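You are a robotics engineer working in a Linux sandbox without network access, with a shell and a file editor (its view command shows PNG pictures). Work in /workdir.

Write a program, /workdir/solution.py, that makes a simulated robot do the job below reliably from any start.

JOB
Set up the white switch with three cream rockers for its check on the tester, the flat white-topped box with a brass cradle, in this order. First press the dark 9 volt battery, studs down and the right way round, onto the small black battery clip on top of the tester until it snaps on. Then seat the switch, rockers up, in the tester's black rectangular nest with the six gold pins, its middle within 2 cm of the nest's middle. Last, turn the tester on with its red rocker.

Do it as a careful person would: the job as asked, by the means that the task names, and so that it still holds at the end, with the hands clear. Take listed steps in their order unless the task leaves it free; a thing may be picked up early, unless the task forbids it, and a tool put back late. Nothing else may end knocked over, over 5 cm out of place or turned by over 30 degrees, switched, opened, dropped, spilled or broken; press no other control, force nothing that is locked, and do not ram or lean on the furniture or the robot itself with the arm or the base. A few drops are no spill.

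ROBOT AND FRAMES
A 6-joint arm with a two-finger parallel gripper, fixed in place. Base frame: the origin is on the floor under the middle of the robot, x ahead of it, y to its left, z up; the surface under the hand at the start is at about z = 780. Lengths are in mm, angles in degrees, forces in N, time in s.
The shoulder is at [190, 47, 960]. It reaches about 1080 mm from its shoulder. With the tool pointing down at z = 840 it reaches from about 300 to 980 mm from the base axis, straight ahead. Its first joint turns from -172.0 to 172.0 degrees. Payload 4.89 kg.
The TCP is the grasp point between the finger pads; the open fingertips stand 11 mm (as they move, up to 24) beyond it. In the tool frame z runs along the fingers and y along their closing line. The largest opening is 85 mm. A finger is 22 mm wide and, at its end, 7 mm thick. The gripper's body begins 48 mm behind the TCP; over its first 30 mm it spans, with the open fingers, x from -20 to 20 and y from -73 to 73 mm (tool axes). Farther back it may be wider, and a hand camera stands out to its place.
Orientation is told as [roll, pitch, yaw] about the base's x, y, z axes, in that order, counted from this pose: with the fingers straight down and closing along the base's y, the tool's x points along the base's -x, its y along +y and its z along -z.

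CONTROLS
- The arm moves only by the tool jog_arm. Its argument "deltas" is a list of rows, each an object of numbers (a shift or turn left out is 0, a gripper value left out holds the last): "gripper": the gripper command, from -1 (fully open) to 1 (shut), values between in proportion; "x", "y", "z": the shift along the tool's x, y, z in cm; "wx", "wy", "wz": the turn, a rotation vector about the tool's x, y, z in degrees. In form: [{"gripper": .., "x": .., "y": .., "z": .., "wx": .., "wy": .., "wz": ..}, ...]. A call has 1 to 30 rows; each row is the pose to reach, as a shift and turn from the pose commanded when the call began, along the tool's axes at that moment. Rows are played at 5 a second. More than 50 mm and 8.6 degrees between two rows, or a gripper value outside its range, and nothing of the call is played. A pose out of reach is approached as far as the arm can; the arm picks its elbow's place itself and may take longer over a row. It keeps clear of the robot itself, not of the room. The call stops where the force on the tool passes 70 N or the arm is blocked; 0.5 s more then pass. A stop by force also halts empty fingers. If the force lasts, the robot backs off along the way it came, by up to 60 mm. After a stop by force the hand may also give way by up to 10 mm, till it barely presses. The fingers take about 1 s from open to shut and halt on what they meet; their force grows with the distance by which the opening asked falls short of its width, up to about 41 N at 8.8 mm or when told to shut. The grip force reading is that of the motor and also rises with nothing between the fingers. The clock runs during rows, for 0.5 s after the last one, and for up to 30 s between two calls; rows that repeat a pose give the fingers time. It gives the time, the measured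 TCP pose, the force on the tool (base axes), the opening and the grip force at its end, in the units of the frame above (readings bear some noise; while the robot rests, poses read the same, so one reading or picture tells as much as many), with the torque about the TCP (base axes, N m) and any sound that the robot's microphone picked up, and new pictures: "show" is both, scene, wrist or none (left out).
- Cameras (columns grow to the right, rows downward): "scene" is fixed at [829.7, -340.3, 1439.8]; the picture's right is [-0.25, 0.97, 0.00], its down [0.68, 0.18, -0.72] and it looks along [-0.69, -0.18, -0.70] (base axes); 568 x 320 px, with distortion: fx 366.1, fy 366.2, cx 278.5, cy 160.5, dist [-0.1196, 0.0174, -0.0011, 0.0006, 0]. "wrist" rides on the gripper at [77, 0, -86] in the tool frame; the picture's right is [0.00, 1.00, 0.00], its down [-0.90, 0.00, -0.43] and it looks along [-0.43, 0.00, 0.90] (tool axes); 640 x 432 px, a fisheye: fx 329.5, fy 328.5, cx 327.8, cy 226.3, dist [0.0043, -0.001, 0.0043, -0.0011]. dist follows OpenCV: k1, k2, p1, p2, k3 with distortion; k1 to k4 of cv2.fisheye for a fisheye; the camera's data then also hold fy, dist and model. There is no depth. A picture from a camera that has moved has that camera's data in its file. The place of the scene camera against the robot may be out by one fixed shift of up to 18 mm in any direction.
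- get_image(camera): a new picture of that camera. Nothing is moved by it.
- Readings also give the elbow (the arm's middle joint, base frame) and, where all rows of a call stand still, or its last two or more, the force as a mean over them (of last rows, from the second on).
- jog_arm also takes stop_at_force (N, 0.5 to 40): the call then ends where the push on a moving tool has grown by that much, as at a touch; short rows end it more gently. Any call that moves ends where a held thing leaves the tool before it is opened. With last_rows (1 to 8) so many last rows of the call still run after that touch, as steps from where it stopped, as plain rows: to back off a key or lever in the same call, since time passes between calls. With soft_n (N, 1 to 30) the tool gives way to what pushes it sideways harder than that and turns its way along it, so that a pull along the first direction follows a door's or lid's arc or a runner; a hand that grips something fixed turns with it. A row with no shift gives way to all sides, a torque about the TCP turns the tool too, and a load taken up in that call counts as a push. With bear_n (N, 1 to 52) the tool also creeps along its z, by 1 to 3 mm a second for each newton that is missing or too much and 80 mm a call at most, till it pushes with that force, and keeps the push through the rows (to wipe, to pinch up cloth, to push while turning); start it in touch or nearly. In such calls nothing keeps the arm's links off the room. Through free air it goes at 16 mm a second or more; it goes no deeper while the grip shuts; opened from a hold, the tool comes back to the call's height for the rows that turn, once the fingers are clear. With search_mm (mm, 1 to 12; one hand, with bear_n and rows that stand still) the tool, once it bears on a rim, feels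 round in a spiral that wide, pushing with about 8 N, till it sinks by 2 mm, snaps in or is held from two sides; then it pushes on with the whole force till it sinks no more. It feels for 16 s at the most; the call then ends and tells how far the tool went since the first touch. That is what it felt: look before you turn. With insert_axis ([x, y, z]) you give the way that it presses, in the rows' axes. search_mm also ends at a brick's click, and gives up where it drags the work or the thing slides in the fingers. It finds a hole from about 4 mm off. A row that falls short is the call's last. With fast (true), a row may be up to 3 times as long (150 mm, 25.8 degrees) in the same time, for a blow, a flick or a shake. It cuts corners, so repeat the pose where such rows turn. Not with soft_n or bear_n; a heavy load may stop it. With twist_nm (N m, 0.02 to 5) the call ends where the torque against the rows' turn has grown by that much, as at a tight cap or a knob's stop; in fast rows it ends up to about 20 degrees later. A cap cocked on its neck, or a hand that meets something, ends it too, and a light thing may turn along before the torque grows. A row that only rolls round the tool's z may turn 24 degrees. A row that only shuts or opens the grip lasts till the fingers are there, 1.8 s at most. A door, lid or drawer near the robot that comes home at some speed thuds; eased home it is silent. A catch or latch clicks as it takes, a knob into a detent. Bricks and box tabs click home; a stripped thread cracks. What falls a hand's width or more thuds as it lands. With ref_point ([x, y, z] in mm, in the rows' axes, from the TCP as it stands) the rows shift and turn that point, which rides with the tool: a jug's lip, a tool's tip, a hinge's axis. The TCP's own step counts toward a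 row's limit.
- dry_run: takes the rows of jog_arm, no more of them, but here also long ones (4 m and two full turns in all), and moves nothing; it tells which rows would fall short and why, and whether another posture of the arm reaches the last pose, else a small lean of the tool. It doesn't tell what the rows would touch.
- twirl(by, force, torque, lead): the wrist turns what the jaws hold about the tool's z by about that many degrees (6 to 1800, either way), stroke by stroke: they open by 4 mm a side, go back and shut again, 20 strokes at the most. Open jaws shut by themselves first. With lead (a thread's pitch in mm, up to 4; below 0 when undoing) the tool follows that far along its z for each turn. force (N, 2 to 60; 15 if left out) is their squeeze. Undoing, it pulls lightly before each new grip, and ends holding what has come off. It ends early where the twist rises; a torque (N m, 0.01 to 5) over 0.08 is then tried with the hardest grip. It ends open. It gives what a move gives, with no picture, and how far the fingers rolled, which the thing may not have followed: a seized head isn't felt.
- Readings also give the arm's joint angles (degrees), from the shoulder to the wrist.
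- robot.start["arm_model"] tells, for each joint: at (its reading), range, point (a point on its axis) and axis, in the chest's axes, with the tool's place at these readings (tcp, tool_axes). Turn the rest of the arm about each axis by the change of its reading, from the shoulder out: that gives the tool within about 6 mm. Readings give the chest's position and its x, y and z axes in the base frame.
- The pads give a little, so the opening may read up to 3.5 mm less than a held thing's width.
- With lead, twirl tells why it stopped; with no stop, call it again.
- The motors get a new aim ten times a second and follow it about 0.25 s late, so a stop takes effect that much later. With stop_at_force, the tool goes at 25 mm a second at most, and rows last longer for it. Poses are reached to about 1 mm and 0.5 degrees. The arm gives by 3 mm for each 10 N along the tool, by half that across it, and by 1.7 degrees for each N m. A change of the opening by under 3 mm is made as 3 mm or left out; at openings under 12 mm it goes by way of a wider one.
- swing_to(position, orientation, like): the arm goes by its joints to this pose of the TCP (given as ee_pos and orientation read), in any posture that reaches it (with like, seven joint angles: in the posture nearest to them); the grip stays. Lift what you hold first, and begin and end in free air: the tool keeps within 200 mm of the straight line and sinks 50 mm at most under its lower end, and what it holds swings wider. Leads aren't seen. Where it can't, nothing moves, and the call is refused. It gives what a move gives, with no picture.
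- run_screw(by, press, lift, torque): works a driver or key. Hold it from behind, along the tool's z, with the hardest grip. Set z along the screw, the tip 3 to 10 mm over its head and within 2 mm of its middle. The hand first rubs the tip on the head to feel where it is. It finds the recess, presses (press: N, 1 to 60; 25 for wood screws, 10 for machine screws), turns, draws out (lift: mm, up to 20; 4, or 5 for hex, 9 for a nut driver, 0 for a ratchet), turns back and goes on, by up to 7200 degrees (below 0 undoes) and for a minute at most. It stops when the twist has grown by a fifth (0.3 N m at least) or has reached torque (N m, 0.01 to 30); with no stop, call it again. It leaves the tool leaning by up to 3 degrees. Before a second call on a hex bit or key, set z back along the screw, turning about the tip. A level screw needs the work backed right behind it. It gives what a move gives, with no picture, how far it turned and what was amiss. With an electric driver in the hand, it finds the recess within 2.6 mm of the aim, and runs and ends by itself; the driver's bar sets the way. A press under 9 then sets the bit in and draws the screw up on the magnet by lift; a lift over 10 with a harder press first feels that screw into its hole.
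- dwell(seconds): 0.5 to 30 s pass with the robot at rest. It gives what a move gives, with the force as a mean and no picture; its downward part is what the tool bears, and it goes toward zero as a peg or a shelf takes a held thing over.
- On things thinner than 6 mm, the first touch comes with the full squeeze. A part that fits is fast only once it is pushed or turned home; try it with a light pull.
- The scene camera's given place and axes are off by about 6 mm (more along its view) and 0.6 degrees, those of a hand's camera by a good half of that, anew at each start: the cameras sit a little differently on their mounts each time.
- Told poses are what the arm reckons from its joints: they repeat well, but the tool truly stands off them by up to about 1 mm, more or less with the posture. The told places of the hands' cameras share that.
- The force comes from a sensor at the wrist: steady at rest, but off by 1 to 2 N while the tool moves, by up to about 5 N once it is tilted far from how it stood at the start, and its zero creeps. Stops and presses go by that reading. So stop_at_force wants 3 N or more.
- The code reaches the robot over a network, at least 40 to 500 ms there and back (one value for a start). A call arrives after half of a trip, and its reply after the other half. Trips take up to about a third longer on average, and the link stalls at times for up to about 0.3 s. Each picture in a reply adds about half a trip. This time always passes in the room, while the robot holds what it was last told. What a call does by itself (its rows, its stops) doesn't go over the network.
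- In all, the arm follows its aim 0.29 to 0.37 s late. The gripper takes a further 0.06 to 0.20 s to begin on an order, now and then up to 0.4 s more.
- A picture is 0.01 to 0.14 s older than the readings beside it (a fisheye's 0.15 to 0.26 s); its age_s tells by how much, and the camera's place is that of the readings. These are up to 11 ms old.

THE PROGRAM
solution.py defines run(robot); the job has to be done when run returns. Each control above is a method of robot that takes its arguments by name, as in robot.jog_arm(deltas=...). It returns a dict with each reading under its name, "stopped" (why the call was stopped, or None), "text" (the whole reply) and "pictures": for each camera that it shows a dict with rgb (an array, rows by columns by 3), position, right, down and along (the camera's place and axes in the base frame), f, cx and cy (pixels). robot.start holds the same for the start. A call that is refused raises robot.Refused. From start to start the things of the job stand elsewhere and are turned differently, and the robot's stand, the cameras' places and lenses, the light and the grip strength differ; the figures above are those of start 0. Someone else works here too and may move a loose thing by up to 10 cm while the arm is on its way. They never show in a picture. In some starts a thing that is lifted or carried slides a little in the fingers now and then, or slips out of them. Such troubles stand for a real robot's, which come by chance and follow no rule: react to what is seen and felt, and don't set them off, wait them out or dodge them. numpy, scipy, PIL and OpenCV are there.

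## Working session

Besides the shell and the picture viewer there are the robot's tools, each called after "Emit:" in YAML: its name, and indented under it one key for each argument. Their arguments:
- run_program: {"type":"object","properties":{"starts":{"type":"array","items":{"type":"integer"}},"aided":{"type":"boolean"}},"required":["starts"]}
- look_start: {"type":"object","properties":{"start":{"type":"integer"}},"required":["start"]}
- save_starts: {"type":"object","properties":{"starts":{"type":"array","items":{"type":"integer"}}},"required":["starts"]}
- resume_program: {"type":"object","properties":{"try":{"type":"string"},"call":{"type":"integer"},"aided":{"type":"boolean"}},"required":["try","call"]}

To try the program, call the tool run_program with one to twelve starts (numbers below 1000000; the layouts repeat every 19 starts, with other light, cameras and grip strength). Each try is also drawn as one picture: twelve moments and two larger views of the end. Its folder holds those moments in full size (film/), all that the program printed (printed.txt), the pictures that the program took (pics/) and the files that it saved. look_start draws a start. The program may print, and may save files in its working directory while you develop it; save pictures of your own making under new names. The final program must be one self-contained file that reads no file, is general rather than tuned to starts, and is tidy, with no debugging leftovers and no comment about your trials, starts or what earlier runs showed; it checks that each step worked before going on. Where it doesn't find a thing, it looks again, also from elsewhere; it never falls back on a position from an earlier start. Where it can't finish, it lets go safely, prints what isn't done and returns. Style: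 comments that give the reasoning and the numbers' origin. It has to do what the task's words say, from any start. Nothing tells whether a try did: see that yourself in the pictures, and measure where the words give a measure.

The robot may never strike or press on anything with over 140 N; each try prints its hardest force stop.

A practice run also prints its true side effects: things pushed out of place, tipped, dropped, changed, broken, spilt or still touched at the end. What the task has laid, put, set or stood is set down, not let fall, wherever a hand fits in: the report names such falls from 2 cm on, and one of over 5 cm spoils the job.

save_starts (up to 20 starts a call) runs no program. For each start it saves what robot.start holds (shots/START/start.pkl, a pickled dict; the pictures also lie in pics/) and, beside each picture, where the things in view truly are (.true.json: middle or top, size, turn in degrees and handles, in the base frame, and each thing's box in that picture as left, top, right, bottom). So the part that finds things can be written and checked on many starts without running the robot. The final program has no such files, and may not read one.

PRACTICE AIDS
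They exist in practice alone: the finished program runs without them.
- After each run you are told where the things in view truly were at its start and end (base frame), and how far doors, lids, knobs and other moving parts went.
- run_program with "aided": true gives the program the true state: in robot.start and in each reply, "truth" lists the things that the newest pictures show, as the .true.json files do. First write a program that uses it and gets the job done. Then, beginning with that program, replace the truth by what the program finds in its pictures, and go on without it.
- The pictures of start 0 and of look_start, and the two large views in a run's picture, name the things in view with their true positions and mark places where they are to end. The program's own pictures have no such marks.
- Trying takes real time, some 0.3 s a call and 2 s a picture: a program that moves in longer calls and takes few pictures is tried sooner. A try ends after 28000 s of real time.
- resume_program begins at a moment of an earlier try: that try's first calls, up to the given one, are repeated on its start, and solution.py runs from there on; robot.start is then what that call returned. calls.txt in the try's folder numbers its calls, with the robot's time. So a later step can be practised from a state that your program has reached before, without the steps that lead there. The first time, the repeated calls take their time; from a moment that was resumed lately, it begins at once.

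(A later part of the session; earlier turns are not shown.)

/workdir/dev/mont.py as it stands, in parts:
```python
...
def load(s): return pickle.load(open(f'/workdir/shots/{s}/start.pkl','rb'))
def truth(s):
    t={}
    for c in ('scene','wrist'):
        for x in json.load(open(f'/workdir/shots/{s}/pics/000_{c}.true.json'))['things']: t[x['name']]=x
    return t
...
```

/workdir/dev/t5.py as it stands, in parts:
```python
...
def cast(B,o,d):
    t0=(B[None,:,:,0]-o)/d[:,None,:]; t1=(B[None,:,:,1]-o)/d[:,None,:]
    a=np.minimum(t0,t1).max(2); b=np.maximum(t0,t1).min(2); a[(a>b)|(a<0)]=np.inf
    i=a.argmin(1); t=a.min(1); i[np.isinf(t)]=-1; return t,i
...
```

View /workdir/dev/a.png

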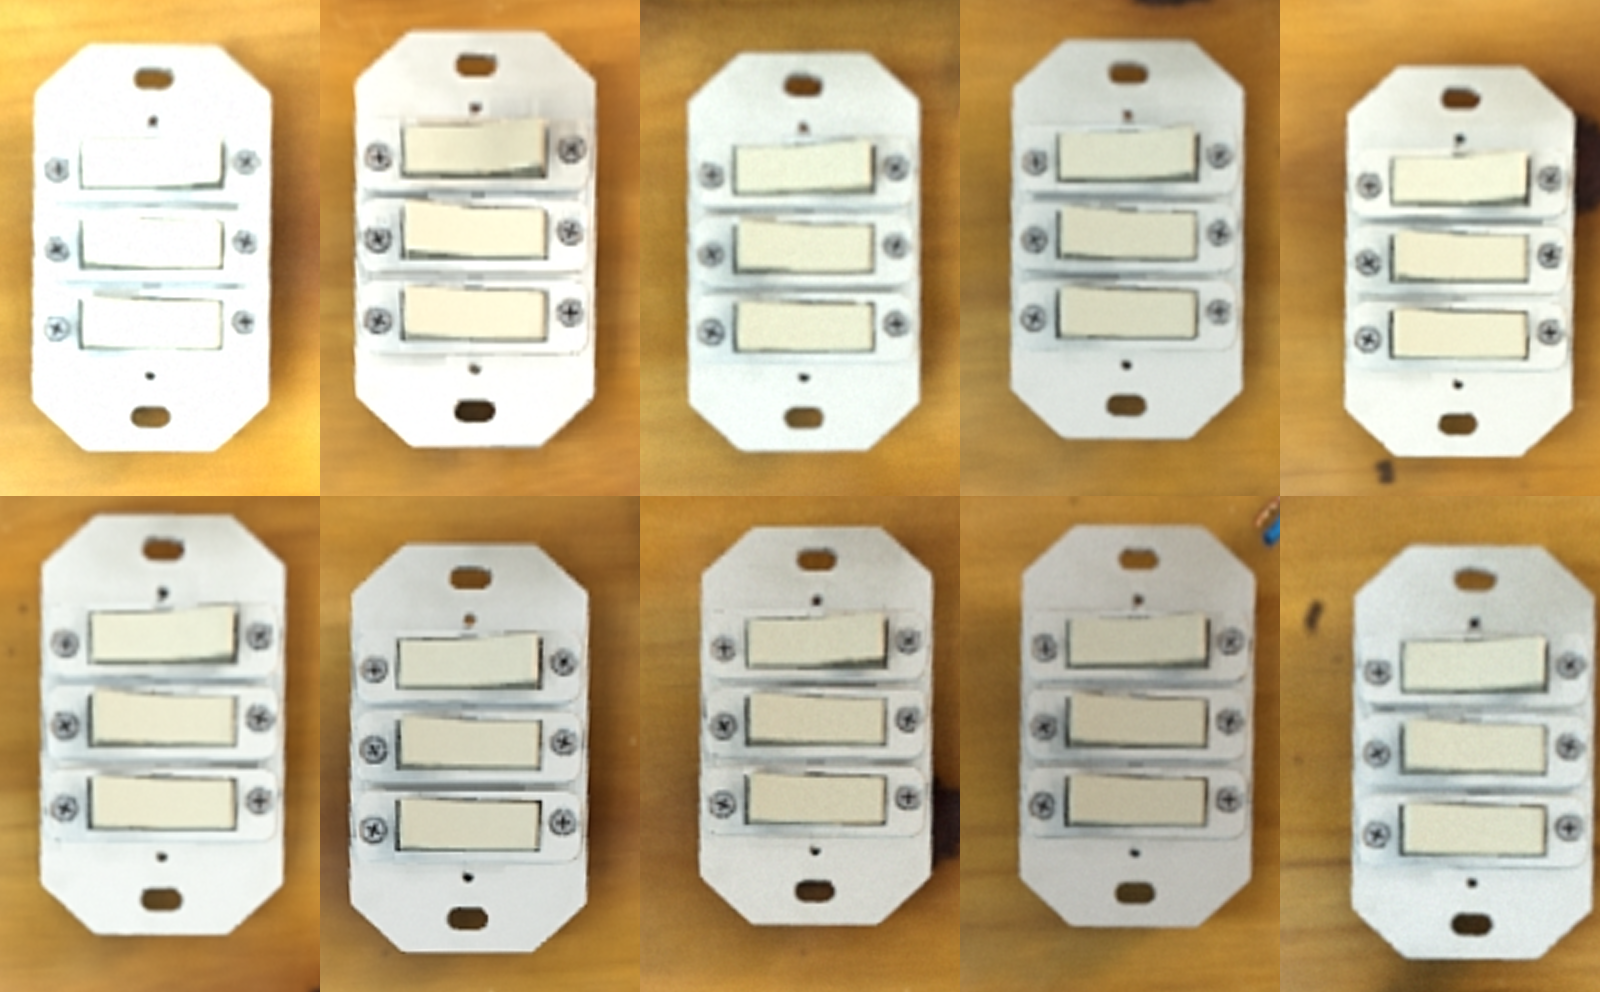

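```bash
mkdir -p /workdir/dev/src; cd /workdir/dev; cat > src/p1_shapes.py <<'EOF'
from collections import namedtuple

import cv2
import numpy as np
from scipy.ndimage import gaussian_filter1d, map_coordinates
from scipy.optimize import least_squares
from scipy.spatial.transform import Rotation

TABLE = 780.0                       # height of the bench, from the robot's description
UP = np.array([0.0, 0.0, 1.0])


def turn(axis, degrees):
    return Rotation.from_euler(axis, degrees, degrees=True).as_matrix()


def spin(vector):
    return Rotation.from_rotvec(vector, degrees=True).as_matrix()


def wrap(degrees, period=360.0):
    return (degrees + period / 2) % period - period / 2


def heading(vector):
    return np.degrees(np.arctan2(vector[1], vector[0]))


def slant(vector):
    """Angle between a unit vector and the vertical."""
    return np.degrees(np.arccos(np.clip(vector[2], -1, 1)))


class Pose(namedtuple('Pose', 'R p')):
    """A frame: its axes are the columns of R, its origin is p."""

    def at(self, points):
        return np.asarray(points, float) @ self.R.T + self.p

    def local(self, points):
        return (np.asarray(points, float) - self.p) @ self.R

    def __matmul__(self, other):
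        return Pose(self.R @ other.R, self.at(other.p))

    def inverse(self):
        return Pose(self.R.T, -self.p @ self.R)

    def shifted(self, by):
        return Pose(self.R, self.p + by)

    @property
    def yaw(self):
        return heading(self.R[:, 0])


# ---------------------------------------------------------------- shapes

# Only the signs and rough sizes of the differences between these colours are used.
WOOD, WHITE, DARK, GREY = range(4)
COLOURS = np.array([[205, 145, 60], [220, 220, 215], [45, 45, 52], [150, 150, 150]], np.float32)


def rectangle(x, y, half_x, half_y):
    return np.array([[1, -1], [1, 1], [-1, 1], [-1, -1]]) * [half_x, half_y] + [x, y]


def oval(x, y, half_x, half_y):
    """A disc, or a slot along x with round ends."""
    angles = np.radians(np.arange(22.5, 360, 45))
    ring = np.c_[np.cos(angles), np.sin(angles)]
    return ring * half_y * 1.05 + np.sign(ring) * [half_x - half_y, 0] + [x, y]


def patch(outline, z, colour):
    return [(np.c_[outline, np.full(len(outline), z)], colour)]


def prism(outline, low, high, colour, top=None):
    """The faces of an upright prism, each counter-clockwise from outside."""
    sides = [(np.array([[*a, low], [*b, low], [*b, high], [*a, high]]), colour)
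             for a, b in zip(outline, np.roll(outline, -1, axis=0))]
    return patch(outline[::-1], low, colour) + sides + patch(outline, high, colour if top is None else top)


class Shape:
    """Convex coloured faces in painting order, with sample points along their edges."""

    def __init__(self, faces, spacing):
        self.corners = np.vstack([corners for corners, _ in faces])
        self.ends = np.cumsum([0] + [len(corners) for corners, _ in faces])
        self.colours = np.array([colour for _, colour in faces])
        self.normals = np.array([np.cross(c[1] - c[0], c[2] - c[1]) for c, _ in faces])
        samples = []
        for index, (corners, _) in enumerate(faces):
            for a, b in zip(corners, np.roll(corners, -1, axis=0)):
                length = np.linalg.norm(b - a)
                count = max(1, int(length / spacing))
                samples += [[*(a + (b - a) * (k + 0.5) / count), *((b - a) / length), index] for k in range(count)]
        samples = np.array(samples)
        self.samples, self.tangents, self.owners = samples[:, :3], samples[:, 3:6], samples[:, 6].astype(int)


# The sizes of the three things were measured in calibrated pictures of them.
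# Tester: origin in the middle of its top, x from the nest toward the clip.
TESTER_HEIGHT = 36.0
NEST = np.array([-70.0, 8.0, 0.0])
CLIP = np.array([86.9, 41.6, 0.0])
CRADLE_HEIGHT = 24.0


def tester_shape():
    x, y = NEST[:2]
    faces = prism(rectangle(0, 0, 110, 70), -TESTER_HEIGHT, 0, DARK, WHITE)
    faces += prism(rectangle(*CLIP[:2], 15.1, 10.1), 0, 0.5, DARK)
    faces += prism(rectangle(83.9, -46.8, 14.9, 8.5), 0, 1.1, DARK)              # frame of the red rocker
    for side in (-1, 1):
        faces += prism(rectangle(x + side * 25, y, 2.7, 33.7), 0, 13, DARK)      # nest walls
        for along, half in ((-16.3, 6.1), (0, 3.9), (16.3, 6.1)):
            faces += prism(rectangle(x + along, y + side * 31.25, half, 2.45), 0, 13, DARK)
        faces += prism(rectangle(x + side * 32.15, y, 1.75, 10.9), 0, 19.9, DARK)  # guide tabs
        faces += prism(rectangle(x, y + side * 53.2, 10.9, 1.5), 0, 19.9, DARK)
    faces += prism(rectangle(45.2, -7.45, 54.1, 24.45), 0, 23.5, DARK)           # cradle
    faces += patch(rectangle(45.2, -7.45, 53, 21), 23.5, WOOD)                   # its brass is wood-coloured
    return Shape(faces, 3.0)


# Switch: origin in the middle of the plate's face, y along its length.
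SWITCH_HEIGHT = 22.3
SWITCH_WIDTH = 58.0


def switch_shape():
    half = np.array([[29, -38], [29, 38], [16, 50], [-16, 50]])
    faces = prism(rectangle(0, 0, 22, 28), -SWITCH_HEIGHT, -3, WHITE)
    faces += prism(np.vstack([half, -half])[1:].tolist() + [half[0].tolist()] and np.vstack([half, -half]), -3, 0, WHITE)
    for side in (-1, 1):
        faces += patch(oval(0, side * 42, 4.8, 2.7), 0, DARK)                    # fixing holes
        for y in (-19.5, 0, 19.5):
            faces += patch(oval(side * 23, y, 3.0, 3.0), 0.5, GREY)              # screws
    for y in (-19.5, 0, 19.5):
        faces += patch(rectangle(0, y, 17.7, 6.4), 0.5, GREY)                    # gap round a rocker
        faces += patch(rectangle(0, y, 16.9, 5.6), 0.5, WHITE)
    return Shape(faces, 1.5)


# Battery: origin in the middle of its case, studs toward -z, x along the wide faces.
BATTERY_HALF = np.array([13.0, 8.5, 21.8])
BATTERY_FOOT = 24.7                 # from the origin to the ends of the studs


def battery_shape():
    x, y, z = BATTERY_HALF
    return Shape(prism(rectangle(0, 0, x, y), -z, z, DARK), 1.2)


TESTER, SWITCH, BATTERY = tester_shape(), switch_shape(), battery_shape()
EOF
python - <<'EOF'
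import re
s=open('/workdir/dev/src/p1_shapes.py').read()
s=s.replace("prism(np.vstack([half, -half])[1:].tolist() + [half[0].tolist()] and np.vstack([half, -half]), -3, 0, WHITE)","prism(np.vstack([half, -half]), -3, 0, WHITE)")
open('/workdir/dev/src/p1_shapes.py','w').write(s)
EOF
cat > src/p2_vision.py <<'EOF'


# ---------------------------------------------------------------- vision

def tool_axes(orientation):
    return turn('xyz', orientation) @ np.diag([-1.0, 1.0, -1.0])


def fingertip(opening):
    """How far the fingertips stand beyond the TCP: the linkage swings them from 24 (shut) to 11 (open)."""
    return np.interp(opening, [25, 58, 85], [24.0, 19.6, 11.0])


class View:
    """A picture with its lens. `mount` is the camera's mounting error, shared by all its views."""

    def __init__(self, picture, reading, mount):
        self.rgb = np.ascontiguousarray(picture['rgb'])
        self.lens = picture
        self.told = Pose(np.array([picture[k] for k in ('right', 'down', 'along')], float).T,
                         np.array(picture['position'], float))
        self.mount = mount
        self.on_hand = picture['model'] == 'fisheye'
        self.tool = Pose(tool_axes(reading['orientation']), np.array(reading['ee_pos'], float))
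        self.opening = reading['gripper_width']

    def camera(self, mount=None):
        mount = self.mount if mount is None else mount
        return self.told @ Pose(spin(mount[3:]), mount[:3])

    def pixels(self, points, mount=None):
        """OpenCV's fisheye and pinhole lens models."""
        x, y, z = np.moveaxis(self.camera(mount).local(points), -1, 0)
        k = self.lens['dist']
        if self.on_hand:
            radius = np.hypot(x, y) + 1e-9
            angle = np.minimum(np.arctan2(radius, z), 1.5)
            gain = angle * np.polyval([*k[::-1], 1], angle ** 2) / radius
            u, v = x * gain, y * gain
        else:
            # Far outside the picture the polynomial would fold points back in.
            a, b = (np.clip(c / np.maximum(z, 1), -1.2, 1.2) for c in (x, y))
            square = a * a + b * b
            gain = np.polyval([k[4], k[1], k[0], 1], square)
            u = a * gain + 2 * k[2] * a * b + k[3] * (square + 2 * a * a)
            v = b * gain + k[2] * (square + 2 * b * b) + 2 * k[3] * a * b
        return np.stack([self.lens['f'] * u + self.lens['cx'], self.lens['fy'] * v + self.lens['cy']], -1)

    def grain(self, point):
        """Millimetres per pixel at a point."""
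        return np.linalg.norm(point - self.camera().p) / self.lens['f']

    def clear(self):
        """Mask of the pixels that show the room, not the hand or the lens's black corners."""
        rows, columns = self.rgb.shape[:2]
        mask = np.zeros((rows, columns), np.uint8)
        mask[3:-3, 3:-3] = 1
        if self.on_hand:
            v, u = np.ogrid[:rows, :columns]
            mask[np.hypot(u - columns / 2, v - rows / 2) > 0.54 * columns] = 0
            gap, tip = self.opening / 2, fingertip(self.opening)
            # Finger, then linkage, as convex bodies of (half width, inner y, outer y, z) sections.
            bodies = ([(12, gap - 1, gap + 9, tip + 1.5), (12, gap - 1, gap + 17, tip - 38)],
                      [(15, gap + 3, gap + 22, tip - 30), (21, 8, gap + 42, -46)],
                      [(21, 0, 45, -44), (21, 0, 45, -60)])
            for side in (-1, 1):
                for body in bodies:
                    corners = [(x, side * y, z) for half, *ys, z in body for x in (-half, half) for y in ys]
                    hull = cv2.convexHull(self.pixels(self.tool.at(corners)).astype(np.int32))
                    cv2.fillConvexPoly(mask, hull, 0)
        return mask


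class Sheet:
    """A level square of cells onto which a camera's picture, or a drawing of it, is cast."""

    def __init__(self, view, middle, half, cell):
        self.view, self.middle, self.cell = view, np.asarray(middle, float), cell
        self.eye = view.camera().p
        self.half = int(np.ceil(half / cell))
        self.size = 2 * self.half + 1

    def cells(self, points):
        ray = points - self.eye
        flat = self.eye[:2] + ray[..., :2] * (self.middle[2] - self.eye[2]) / np.minimum(ray[..., 2:], -1)
        return (flat - self.middle[:2]) / self.cell + self.half

    def points(self):
        rows, columns = np.mgrid[-self.half:self.half + 1, -self.half:self.half + 1]
        return self.middle + np.stack([columns, rows, 0 * rows], -1) * self.cell

    def photo(self):
        """The picture on the sheet, and where it is valid."""
        u, v = np.moveaxis(self.view.pixels(self.points()).astype(np.float32), -1, 0)
        blur = max(0.4 * self.cell / self.view.grain(self.middle), 0.3)         # against aliasing
        rgb = cv2.GaussianBlur(self.view.rgb, (0, 0), blur)
        return (cv2.remap(rgb, u, v, cv2.INTER_LINEAR).astype(np.float32),
                cv2.remap(self.view.clear(), u, v, cv2.INTER_NEAREST))

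    def draw(self, things, ground=WOOD, fine=1):
        """Paints (shape, pose) pairs: each cell's colour, and its face of the last thing (else -1)."""
        colours = np.full((self.size * fine,) * 2, ground, np.uint8)
        faces = np.full(colours.shape, -1, np.int16)
        for number, (shape, pose) in enumerate(things):
            cells = (self.cells(pose.at(shape.corners)) + 0.5) * fine - 0.5
            cells = np.round(np.clip(cells, -4000, 4000) * 16).astype(np.int32)
            facing = ((pose.local(self.eye) - shape.corners[shape.ends[:-1]]) * shape.normals).sum(1) > 0
            for face in np.flatnonzero(facing):
                outline = cells[shape.ends[face]:shape.ends[face + 1]]
                cv2.fillConvexPoly(colours, outline, int(shape.colours[face]), shift=4)
                if number == len(things) - 1:
                    cv2.fillConvexPoly(faces, outline, int(face), shift=4)
        return colours, faces

    def drawing(self, things, ground=WOOD):
        colours = COLOURS[self.draw(things, ground, fine=3)[0]]
        return cv2.resize(colours, (self.size, self.size), interpolation=cv2.INTER_AREA)


def warmth(rgb):
    """About 0.5 for the bench, its knots and shadows; about 0 for white, grey and black things."""
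    return (rgb[..., 0] - rgb[..., 2]) / (rgb[..., 0] + rgb[..., 2] + 20)


def contours(rgb):
    """Gradients of brightness and warmth, saturated so that their direction counts, not the light."""
    rgb = cv2.GaussianBlur(rgb, (0, 0), 0.9)
    layers = []
    for layer, faint in ((np.log(rgb[..., 0] + rgb[..., 1] + 60), 0.06), (warmth(rgb), 0.045)):
        dx, dy = (cv2.Sobel(layer, cv2.CV_32F, *order, scale=1 / 8) for order in ((1, 0), (0, 1)))
        strength = np.sqrt(dx * dx + dy * dy + faint ** 2)
        layers += [dx / strength, dy / strength]
    return cv2.merge(layers)


def outline_radius(view, shape, pose):
    """How far from its origin a thing's image reaches on a sheet through that origin."""
    return np.abs(Sheet(view, pose.p, 0, 1).cells(pose.at(shape.corners))).max()


def match(view, shape, attitudes, middle, reach, cell, behind=(), ground=WOOD, count=1):
    """Slides drawings of a shape over a view, up to `reach` from `middle`. Gives (score, pose), best first."""
    middle = np.asarray(middle, float)
    radius = max(outline_radius(view, shape, Pose(R, middle)) for R in attitudes) + 3 * cell
    small = Sheet(view, middle, radius, cell)
    large = Sheet(view, middle, (small.half + np.ceil(reach / cell)) * cell, cell)
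    rgb, valid = large.photo()
    seen = contours(rgb)
    if behind:
        # Contours that a known thing explains say nothing about the one sought.
        known = np.linalg.norm(contours(large.drawing(behind)), axis=2)
        seen *= np.clip(1 - known, 0.3, 1)[..., None]
    seen *= cv2.erode(valid, np.ones((3, 3), np.uint8))[..., None]
    scores = []
    for R in attitudes:
        template = contours(small.drawing([(shape, Pose(R, middle))], ground))
        scores.append(cv2.matchTemplate(seen, template, cv2.TM_CCORR) / (np.sum(template ** 2) + 1e-6))
    best, which = np.max(scores, 0), np.argmax(scores, 0)
    found = []
    for _ in range(count):
        _, score, _, (column, row) = cv2.minMaxLoc(best)
        shift = (np.array([column, row]) - len(best) // 2) * cell
        found.append((score, Pose(attitudes[which[row, column]], middle + [*shift, 0])))
        cv2.circle(best, (column, row), small.half, -1, -1)
    return found


def find_edges(view, shape, pose, behind, span):
    """Looks for a shape's visible colour edges within `span` pixels of where they should be.

    Gives the samples' numbers, their expected pixels, the normals there and how far along
    these the edges are (nan where there is none).
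    """
    grain = view.grain(pose.p)
    sheet = Sheet(view, pose.p, min(outline_radius(view, shape, pose), 400) + 5 * grain, grain / 2)
    colours, faces = sheet.draw([*behind, (shape, pose)])
    points, ahead = pose.at(shape.samples), pose.at(shape.samples + 0.3 * shape.tangents)

    def across(a, b):
        along = (b - a) / (np.linalg.norm(b - a, axis=1, keepdims=True) + 1e-9)
        return along[:, ::-1] * [1, -1]

    cells = sheet.cells(points)
    outward = across(cells, sheet.cells(ahead))

    def beside(image, steps):
        column, row = np.clip(np.round(cells + steps * outward), 0, sheet.size - 1).astype(int).T
        return image[row, column]

    inner, outer = beside(colours, -2), beside(colours, 2)
    pixels = view.pixels(points)
    normals = -across(pixels, view.pixels(ahead))       # the picture's rows run downward
    column, row = np.clip(np.round(pixels), 0, np.array(view.rgb.shape[1::-1]) - 1).astype(int).T
    # An edge is of use where its own face shows and both colours are two pixels wide.
    used = np.flatnonzero((beside(faces, -2) == shape.owners) & (inner != outer) & (view.clear()[row, column] > 0)
                          & (beside(colours, -4) == inner) & (beside(colours, 4) == outer))
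    contrast = COLOURS[outer[used]] - COLOURS[inner[used]]
    contrast /= np.linalg.norm(contrast, axis=1, keepdims=True)
    steps = np.arange(-span - 1.5, span + 1.6, 0.5)
    u, v = np.moveaxis(pixels[used, None] + steps[:, None] * normals[used, None], -1, 0)
    profile = sum(map_coordinates(view.rgb[..., c], [v, u], float, order=1, mode='nearest') * contrast[:, c, None]
                  for c in range(3))
    slope = 2 * gaussian_filter1d(profile, 1.2, axis=1, order=1, mode='nearest')
    peak = np.argmax((slope * (1 - 0.4 * (steps / span) ** 2))[:, 2:-2], axis=1) + 2
    before, top, after = (slope[np.arange(len(used)), peak + k] for k in (-1, 0, 1))
    offsets = steps[peak] + 0.25 * np.clip((before - after) / np.minimum(before - 2 * top + after, -1e-6), -2, 2)
    offsets[(top < 12) | (top < 0.97 * np.maximum(before, after))] = np.nan    # 12 levels a pixel is above the grain
    return used, pixels[used], normals[used], offsets


FLAT = (50, 50, 0, 0, 0, 30)        # freedom (mm, degrees) of a thing that rests on a known level
LOOSE = (30, 30, 30, 30, 30, 30)
MOUNT_PLAY = np.array([4, 4, 6, 0.5, 0.5, 0.5])     # the hand camera's stated mounting error


def fit(views, shape, pose, freedom, behind=(), spans=(6, 4, 2.5, 2), axes=np.eye(3), calibrate=False):
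    """Moves a pose along `axes` till the shape's edges lie on those in the views.

    With `calibrate` the views' camera mount is corrected as well. Gives the pose and the share
    of the expected edges that lie within a pixel of a real one.
    """
    mount, freedom = views[0].mount, np.array(freedom, float)
    free = np.flatnonzero(freedom)

    def moved(values):
        change = np.zeros(6)
        change[free] = values[:len(free)]
        return Pose(spin(axes @ change[3:]) @ pose.R, pose.p + axes @ change[:3])

    def misses(values):
        trial, trial_mount = moved(values), values[len(free):] if calibrate else None
        return np.concatenate([((view.pixels(trial.at(points), trial_mount) - pixels) * normals).sum(1)
                               for view, points, pixels, normals in edges] + [values / spread])

    values = np.r_[np.zeros(len(free)), mount if calibrate else []]
    spread = np.r_[freedom[free], MOUNT_PLAY if calibrate else []]
    for span in spans:
        edges = []
        for view in views:
            used, pixels, normals, offsets = find_edges(view, shape, moved(values), behind, span)
            real = np.isfinite(offsets)
            edges.append((view, shape.samples[used[real]], (pixels + offsets[:, None] * normals)[real], normals[real]))
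        values = least_squares(misses, values, loss='cauchy', f_scale=span / 3, max_nfev=8).x
        if calibrate:
            mount[:] = values[len(free):]
    offsets = np.concatenate([find_edges(view, shape, moved(values), behind, 2.5)[3] for view in views])
    return moved(values), np.sum(np.abs(offsets) < 1) / max(len(offsets), 30)


def survey(view, shape, attitudes, height, cell):
    """Matches a shape all over the arm's reach, in tiles small enough to share one perspective."""
    tile, found = 160, []
    clear = view.clear()
    for x in np.arange(-880, 1000, tile):
        for y in np.arange(-960, 1000, tile):
            middle = np.array([x, y, height])
            u, v = view.pixels(middle + tile * np.c_[rectangle(0, 0, 0.4, 0.4), np.zeros(4)]).astype(int).T
            inside = (u >= 0) & (v >= 0) & (u < clear.shape[1]) & (v < clear.shape[0])
            sight = view.camera().p - middle
            if (200 < np.hypot(x, y) < 1100 and clear[v[inside], u[inside]].any()
                    and slant(sight / np.linalg.norm(sight)) < 68):
                found += match(view, shape, attitudes, middle, tile / 2, max(cell, view.grain(middle) * 0.7), count=2)
    return sorted(found, key=lambda item: -item[0])
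EOF
cat > pv.py <<'EOF'
import pickle, time, numpy as np, cv2, glob
exec(open('/workdir/dev/src/p1_shapes.py').read()+open('/workdir/dev/src/p2_vision.py').read())
np.set_printoptions(precision=1,suppress=True,linewidth=160)
def logs(run): return pickle.load(open(f'/workdir/runs/{run}/log.pkl','rb'))
B,S,TE='9 volt battery','white triple switch','continuity tester'
def dataset(run):
    L=logs(run); m=np.zeros(6); V=[]; K={}
    for n,r,l in L:
        for t in r.get('truth',[]): K.setdefault(t['name'],t)
        if n=='start': V.append(('scene',View(r['pictures']['scene'],l,np.zeros(6))))
        V.append((n,View(r['pictures']['wrist'],l,m)))
    return V,K,m
def tpose(K,n):
    t=K[n]; return Pose(turn('z',t['yaw']),np.array([*t['centre'][:2],{B:TABLE+BATTERY_FOOT,S:TABLE+SWITCH_HEIGHT,TE:816}[n]]))
def overlay(v,items,behind=(),sc=1.5,crop=None):
    im=v.rgb[...,::-1].copy(); c=v.clear(); im[c==0]=im[c==0]//2+np.array([90,0,0],np.uint8)
    im=cv2.resize(im,None,fx=sc,fy=sc,interpolation=cv2.INTER_CUBIC)
    for sh,p in items:
        u,px,n,o=find_edges(v,sh,p,behind,2.5)
        for q,k in zip(px,o): cv2.circle(im,tuple(((q+.5)*sc-.5).round().astype(int)),1,(0,255,0) if abs(k)<1 else (0,0,255),-1)
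    if crop:
        u,w=((v.pixels(items[-1][1].p)+.5)*sc).astype(int); im=cv2.copyMakeBorder(im,*[crop]*4,0); u=np.clip(u,0,im.shape[1]-2*crop); w=np.clip(w,0,im.shape[0]-2*crop); im=im[w:w+2*crop,u:u+2*crop]
    return im
def sheetof(ims,n,out='/workdir/dev/a.png'):
    ims=list(ims)
    while len(ims)%n: ims.append(ims[0]*0)
    cv2.imwrite(out,np.vstack([np.hstack(ims[i:i+n]) for i in range(0,len(ims),n)]))
EOF
cat > u1.py <<'EOF'
from pv import *
import sys
sys.path.insert(0,'.'); from mont import load, truth
for s in range(19):
    d=load(s); K=truth(s); v=View(d['pictures']['scene'],d,np.zeros(6)); out=f'{s:2d}'
    for n,sh,att,cell in ((TE,TESTER,[turn('z',a) for a in range(0,360,10)],5),(S,SWITCH,[turn('z',a) for a in range(0,180,15)],2.5),(B,BATTERY,[turn('z',a) for a in range(0,180,30)],2)):
        tp=tpose(K,n); t=time.time(); f=survey(v,sh,att,tp.p[2],cell); t=time.time()-t
        dd=[np.linalg.norm(p.p-tp.p) for _,p in f]; i=next((i for i,x in enumerate(dd) if x<40),-1); j=next(i for i,x in enumerate(dd) if x>=40)
        out+=f' | rank {i} {f[i][0]:.2f} false {f[j][0]:.2f} d{dd[i]:3.0f} a{wrap(f[i][1].yaw-tp.yaw,360 if n==TE else 180):4.0f} {t:.1f}s'
    print(out,flush=True)
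EOF
python u1.py
```

```text
 0 | rank 0 0.89 false 0.29 d 10 a   0 7.0s | rank 0 0.85 false 0.52 d 11 a   3 2.5s | rank 0 0.85 false 0.69 d 10 a   0 1.2sTraceback (most recent call last):
  File "/workdir/dev/u1.py", line 7, in <module>
    tp=tpose(K,n); t=time.time(); f=survey(v,sh,att,tp.p[2],cell); t=time.time()-t
  File "/workdir/dev/pv.py", line 14, in tpose
    t=K[n]; return Pose(turn('z',t['yaw']),np.array([*t['centre'][:2],{B:TABLE+BATTERY_FOOT,S:TABLE+SWITCH_HEIGHT,TE:816}[n]]))
      ~^^^
KeyError: '9 volt battery'
```

```bash
cd /workdir/dev; python - <<'EOF'
s=open('u1.py').read()
s=s.replace("        tp=tpose","        if n not in K:\n            f=survey(v,sh,att,804,cell); out+=f' | ?? '+str([(round(a,2),p.p[:2].round().tolist()) for a,p in f[:3]]); continue\n        tp=tpose")
open('u1.py','w').write(s)
EOF
python u1.py
```

```text
 0 | rank 0 0.89 false 0.29 d 10 a   0 6.9s | rank 0 0.85 false 0.52 d 11 a   3 2.5s | rank 0 0.85 false 0.69 d 10 a   0 1.2s
 1 | rank 0 0.62 false 0.29 d 14 a   4 7.3s | rank 0 0.65 false 0.41 d 10 a   3 2.5s | ?? [(0.52, [268.0, -758.0]), (0.51, [855.0, -679.0]), (0.48, [933.0, -698.0])]
 2 | rank 0 0.64 false 0.31 d 14 a  -6 7.8s | rank 0 0.84 false 0.60 d 14 a   3 2.8s | rank 0 0.83 false 0.69 d 10 a   0 1.4s
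 3 | rank 0 0.71 false 0.32 d 12 a  -4 4.5s | rank 0 0.94 false 0.55 d 23 a   3 1.6s | ?? [(0.87, [254.0, -542.0]), (0.51, [427.0, -993.0]), (0.49, [-277.0, -1008.0])]
 4 | rank 0 0.74 false 0.33 d 20 a   4 5.1s | rank 0 0.85 false 0.54 d 24 a   3 1.9s | rank 0 0.85 false 0.50 d 22 a   0 1.0s
 5 | rank 0 0.73 false 0.27 d 13 a  -1 5.3s | rank 0 0.93 false 0.52 d 16 a   3 1.8s | rank 9 0.38 false 0.75 d 13 a   0 0.9s
 6 | rank 0 0.64 false 0.30 d 21 a  -4 6.9s | rank 0 0.89 false 0.52 d 20 a   3 2.6s | rank 0 0.83 false 0.43 d 22 a   0 1.3s
 7 | rank 0 0.69 false 0.25 d  8 a   1 6.4s | rank 0 0.50 false 0.40 d  4 a -12 2.0s | rank 3 0.42 false 0.54 d 10 a   0 0.9s
 8 | rank 0 0.81 false 0.30 d  8 a  -2 8.6s | rank 0 0.73 false 0.49 d 21 a   3 2.6s | rank 0 0.95 false 0.74 d 16 a   0 1.2s
 9 | rank 0 0.66 false 0.30 d  9 a   3 6.0s | rank 0 0.96 false 0.49 d  7 a   3 2.1s | rank 1 0.78 false 0.81 d  6 a   0 1.0s
10 | rank 0 0.88 false 0.36 d  9 a   0 6.9s | rank 2 0.46 false 0.49 d 17 a   3 2.2s | rank 0 0.83 false 0.73 d 11 a   0 1.0s
11 | rank 0 0.75 false 0.36 d  7 a   3 5.1s | rank 0 0.90 false 0.42 d 13 a   3 1.8s | rank 0 0.88 false 0.83 d 14 a   0 0.9s
12 | rank 0 0.83 false 0.27 d  3 a  -1 9.5s | rank 0 0.84 false 0.53 d 12 a   3 2.8s | rank 0 0.94 false 0.74 d  6 a   0 1.3s
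13 | rank 0 0.77 false 0.34 d 23 a  -4 6.2s | rank 0 0.88 false 0.44 d 35 a   3 2.1s | rank 0 0.74 false 0.53 d 35 a   0 1.0s
14 | rank 0 0.82 false 0.40 d 22 a   3 8.8s | rank 0 0.92 false 0.50 d 20 a   3 2.8s | rank 0 0.91 false 0.75 d 29 a   0 1.3s
15 | rank 0 0.61 false 0.22 d 24 a  -4 7.8s | rank 0 0.62 false 0.44 d 24 a   3 2.4s | rank 1 0.60 false 0.62 d 21 a   0 1.1s
16 | rank 0 0.74 false 0.26 d 20 a   3 5.7s | rank 0 0.92 false 0.45 d 21 a   3 2.1s | rank 1 0.74 false 0.77 d 19 a   0 1.0s
17 | rank 0 0.73 false 0.58 d 35 a   0 4.1s | rank 0 0.79 false 0.43 d 36 a   3 1.5s | rank 1 0.59 false 0.62 d 27 a   0 0.8s
18 | rank 0 0.65 false 0.32 d 17 a   4 7.0s | rank 0 0.93 false 0.56 d 20 a   3 2.2s | rank 0 0.88 false 0.71 d 20 a   0 1.1s
```

```bash
cd /workdir/dev; python - <<'EOF'
s=open('src/p2_vision.py').read()
s=s.replace("axes=np.eye(3), calibrate=False):","axes=np.eye(3), apparent=None):")
s=s.replace('''    With `calibrate` the views' camera mount is corrected as well. Gives the pose and the share
    of the expected edges that lie within a pixel of a real one.
''','''    Given the pose `apparent` in each view alone, the camera's mount is corrected as well, till the
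    views agree. Gives the pose and the share of the expected edges that lie within a pixel of a real one.
''')
s=s.replace("    free = np.flatnonzero(freedom)\n","    free, calibrate = np.flatnonzero(freedom), apparent is not None\n")
s=s.replace('''        for view in views:
            used, pixels, normals, offsets = find_edges(view, shape, moved(values), behind, span)
''','''        for view, guess in zip(views, apparent or [moved(values)] * len(views)):
            used, pixels, normals, offsets = find_edges(view, shape, guess, behind, span)
''')
s=s.replace('''        values = least_squares(misses, values, loss='cauchy', f_scale=span / 3, max_nfev=8).x
        if calibrate:
            mount[:] = values[len(free):]
''','''        values = least_squares(misses, values, loss='cauchy', f_scale=span / 3, max_nfev=12).x
        if calibrate:
            mount[:], apparent = values[len(free):], None
''')
open('src/p2_vision.py','w').write(s)
EOF
cat > u2.py <<'EOF'
from pv import *
ims=[]
def err(p,tp,per): return np.r_[(p.p-tp.p),wrap(p.yaw-tp.yaw,per)]
for s in range(19,29):
    V,K,m=dataset(f'010_start{s}'); tp=tpose(K,TE); t=time.time()
    cal=[v for n,v in V if n=='cal']; app=[]; sup=[]
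    for v in cal:
        sc,p=match(v,TESTER,[turn('z',tp.yaw+a) for a in (-9,-5,-1,3,7)],tp.p+[10,10,0],40,2.5)[0]
        p,q=fit([v],TESTER,p,(50,50,10,1,1,10)); app.append(p); sup.append((sc,q))
    p,q=fit(cal,TESTER,Pose(turn('z',app[0].yaw),app[0].p*[1,1,0]+[0,0,816]),FLAT,spans=(9,3,2,2),apparent=app)
    print(s,np.round(sup,2).ravel().tolist(),'joint %.2f'%q,err(p,tp,360),'mount',np.round(m,2).tolist(),'%.1fs'%(time.time()-t))
    out='    '
    for n,v in V:
        if n.startswith(('bat','sw')):
            N,sh,att,cell=(B,BATTERY,range(0,180,15),1.2) if n[0]=='b' else (S,SWITCH,range(0,180,10),1.5); tq=tpose(K,N)
            sc,g=match(v,sh,[turn('z',a+4) for a in att],tq.p+[10,10,0],60,cell)[0]
            g,q=fit([v],sh,g,FLAT); out+=f' {n} {sc:.2f} {q:.2f} {err(g,tq,180)[[0,1,3]]}'
            if s in(19,20) and n in('bat_near','bat_side','sw_near'): ims.append(overlay(v,[(sh,g)],sc=2.5,crop=240))
    print(out)
    np.save(f'mount{s}.npy',m)
    if s==19: big=[overlay(v,[(TESTER,p)],sc=1.125)[:480] for v in cal[:2]]
cv2.imwrite('a.png',np.vstack([np.hstack(big),np.hstack(ims[:3]),np.hstack(ims[3:])]))
EOF
python u2.py
```

```text
19 [0.63, 0.81, 0.72, 0.7, 0.65, 0.61] joint 0.67 [0.5 0.2 0.  0.2] mount [-1.69, -0.26, 0.25, -0.26, 0.05, 0.02] 0.3s
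     bat_far 0.81 0.44 [ 0.3 -1.6  5.2] bat_near 0.52 0.71 [ 1.  -0.2 -0.7] bat_side 0.82 0.54 [ 0.1 -0.2  0.2] sw_far 0.77 0.48 [ 1.2 -0.4 -1.2] sw_near 0.81 0.44 [ 1.1 -0.1  0.2]
20 [0.69, 0.75, 0.62, 0.64, 0.78, 0.7] joint 0.68 [ 0.3 -0.6  0.  -0. ] mount [-0.49, 0.27, 4.06, 0.62, -0.17, 0.1] 0.3s
     bat_far 0.80 0.59 [-0.2 -2.2  1.4] bat_near 0.54 0.76 [ 0.2 -0.3  0.2] bat_side 0.79 0.52 [-0.5  0.   0.4] sw_far 0.90 0.91 [ 0.2 -0.2 -0.4] sw_near 0.89 0.88 [-0.1 -0.6 -0.3]
21 [0.68, 0.73, 0.59, 0.61, 0.67, 0.6] joint 0.64 [-0.1 -0.9  0.   0.1] mount [0.77, 1.91, -0.82, 0.01, 0.11, -0.08] 0.3s
     bat_far 0.81 0.40 [-0.  -0.1  1.5] bat_near 0.58 0.70 [ 0.7 -0.1  0.1] bat_side 0.81 0.43 [-0.1  0.2  2.3] sw_far 0.90 0.89 [-0.  -0.2  0.1] sw_near 0.88 0.87 [ 0.2 -0.9  0.3]
22 [0.69, 0.72, 0.61, 0.74, 0.78, 0.7] joint 0.69 [ 0.3  0.1  0.  -0.3] mount [1.3, -1.27, -2.73, 0.09, -0.0, -0.0] 0.3s
     bat_far 0.78 0.45 [-0.4  0.8  0.6] bat_near 0.56 0.83 [1.  0.5 0.2] bat_side 0.81 0.49 [-0.1  1.   1. ] sw_far 0.90 0.92 [-0.1  0.6 -0.2] sw_near 0.91 0.90 [-0.4 -0.2 -0.4]
23 [0.59, 0.75, 0.52, 0.62, 0.65, 0.72] joint 0.67 [-0.7  0.3  0.   0.2] mount [2.86, 2.19, -4.14, -0.34, 0.4, -0.05] 0.3s
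     bat_far 0.81 0.40 [-0.8  1.1  0.1] bat_near 0.56 0.84 [-0.5  1.   0.2] bat_side 0.79 0.53 [-0.5  1.2  1. ] sw_far 0.91 0.89 [-0.8  0.9 -0.3] sw_near 0.89 0.89 [-0.8  0.6 -0.2]
24 [0.77, 0.68, 0.69, 0.69, 0.8, 0.76] joint 0.66 [ 0.6 -0.   0.  -0.2] mount [0.06, -5.44, 3.74, -0.12, 0.11, 0.0] 0.3s
     bat_far 0.76 0.42 [-0.6  0.4  0.5] bat_near 0.50 0.86 [-0.   0.  -0.3] bat_side 0.80 0.53 [ 0.   0.6 -0.2] sw_far 0.89 0.90 [ 0.2  0.2 -0.2] sw_near 0.91 0.57 [-0.1 -0.5  0.1]
25 [0.68, 0.7, 0.64, 0.74, 0.79, 0.74] joint 0.68 [ 0.5 -0.7  0.   0.3] mount [-5.21, 1.41, 2.83, -0.09, 0.75, -0.03] 0.3s
     bat_far 0.81 0.45 [-0.2 -6.6  1. ] bat_near 0.54 0.80 [ 0.5 -0.9  0.2] bat_side 0.78 0.49 [-0.1 -0.4 -0.3] sw_far 0.90 0.90 [ 0.1 -0.5 -0.1] sw_near 0.89 0.84 [-0.2 -1.2 -0.1]
26 [0.66, 0.69, 0.7, 0.63, 0.64, 0.74] joint 0.68 [ 0.3 -1.   0.   0. ] mount [1.99, -3.46, -3.46, -0.06, 0.66, 0.03] 0.3s
     bat_far 0.77 0.56 [ 0.  -2.1  0.5] bat_near 0.56 0.90 [ 0.5 -0.5  0.2] bat_side 0.81 0.51 [-0.3 -0.   0.6] sw_far 0.88 0.90 [ 0.1 -0.1 -0.1] sw_near 0.88 0.88 [ 0.1 -0.8 -0. ]
27 [0.62, 0.69, 0.71, 0.63, 0.72, 0.74] joint 0.68 [ 0.3  0.7  0.  -0.5] mount [3.34, -2.02, -3.06, 0.59, 0.33, 0.03] 0.3s
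     bat_far 0.78 0.38 [0.2 0.6 2.9] bat_near 0.56 0.85 [ 0.7  0.2 -0.1] bat_side 0.80 0.51 [-0.1  0.5  0.3] sw_far 0.90 0.88 [ 0.   0.2 -0.6] sw_near 0.89 0.85 [ 0.2  0.1 -0.6]
28 [0.67, 0.73, 0.61, 0.62, 0.78, 0.71] joint 0.67 [-1.2 -0.7  0.   0.4] mount [5.88, 1.41, 4.89, -0.04, 0.11, -0.01] 0.3s
     bat_far 0.77 0.51 [-1.1 -5.9 -0.4] bat_near 0.55 0.76 [ 0.6 -0.2  0.3] bat_side 0.70 0.49 [-2.6 -2.9 -7.6] sw_far 0.91 0.92 [-1.4 -0.  -0.5] sw_near 0.91 0.66 [-1.8 -0.2 -0.1]
```

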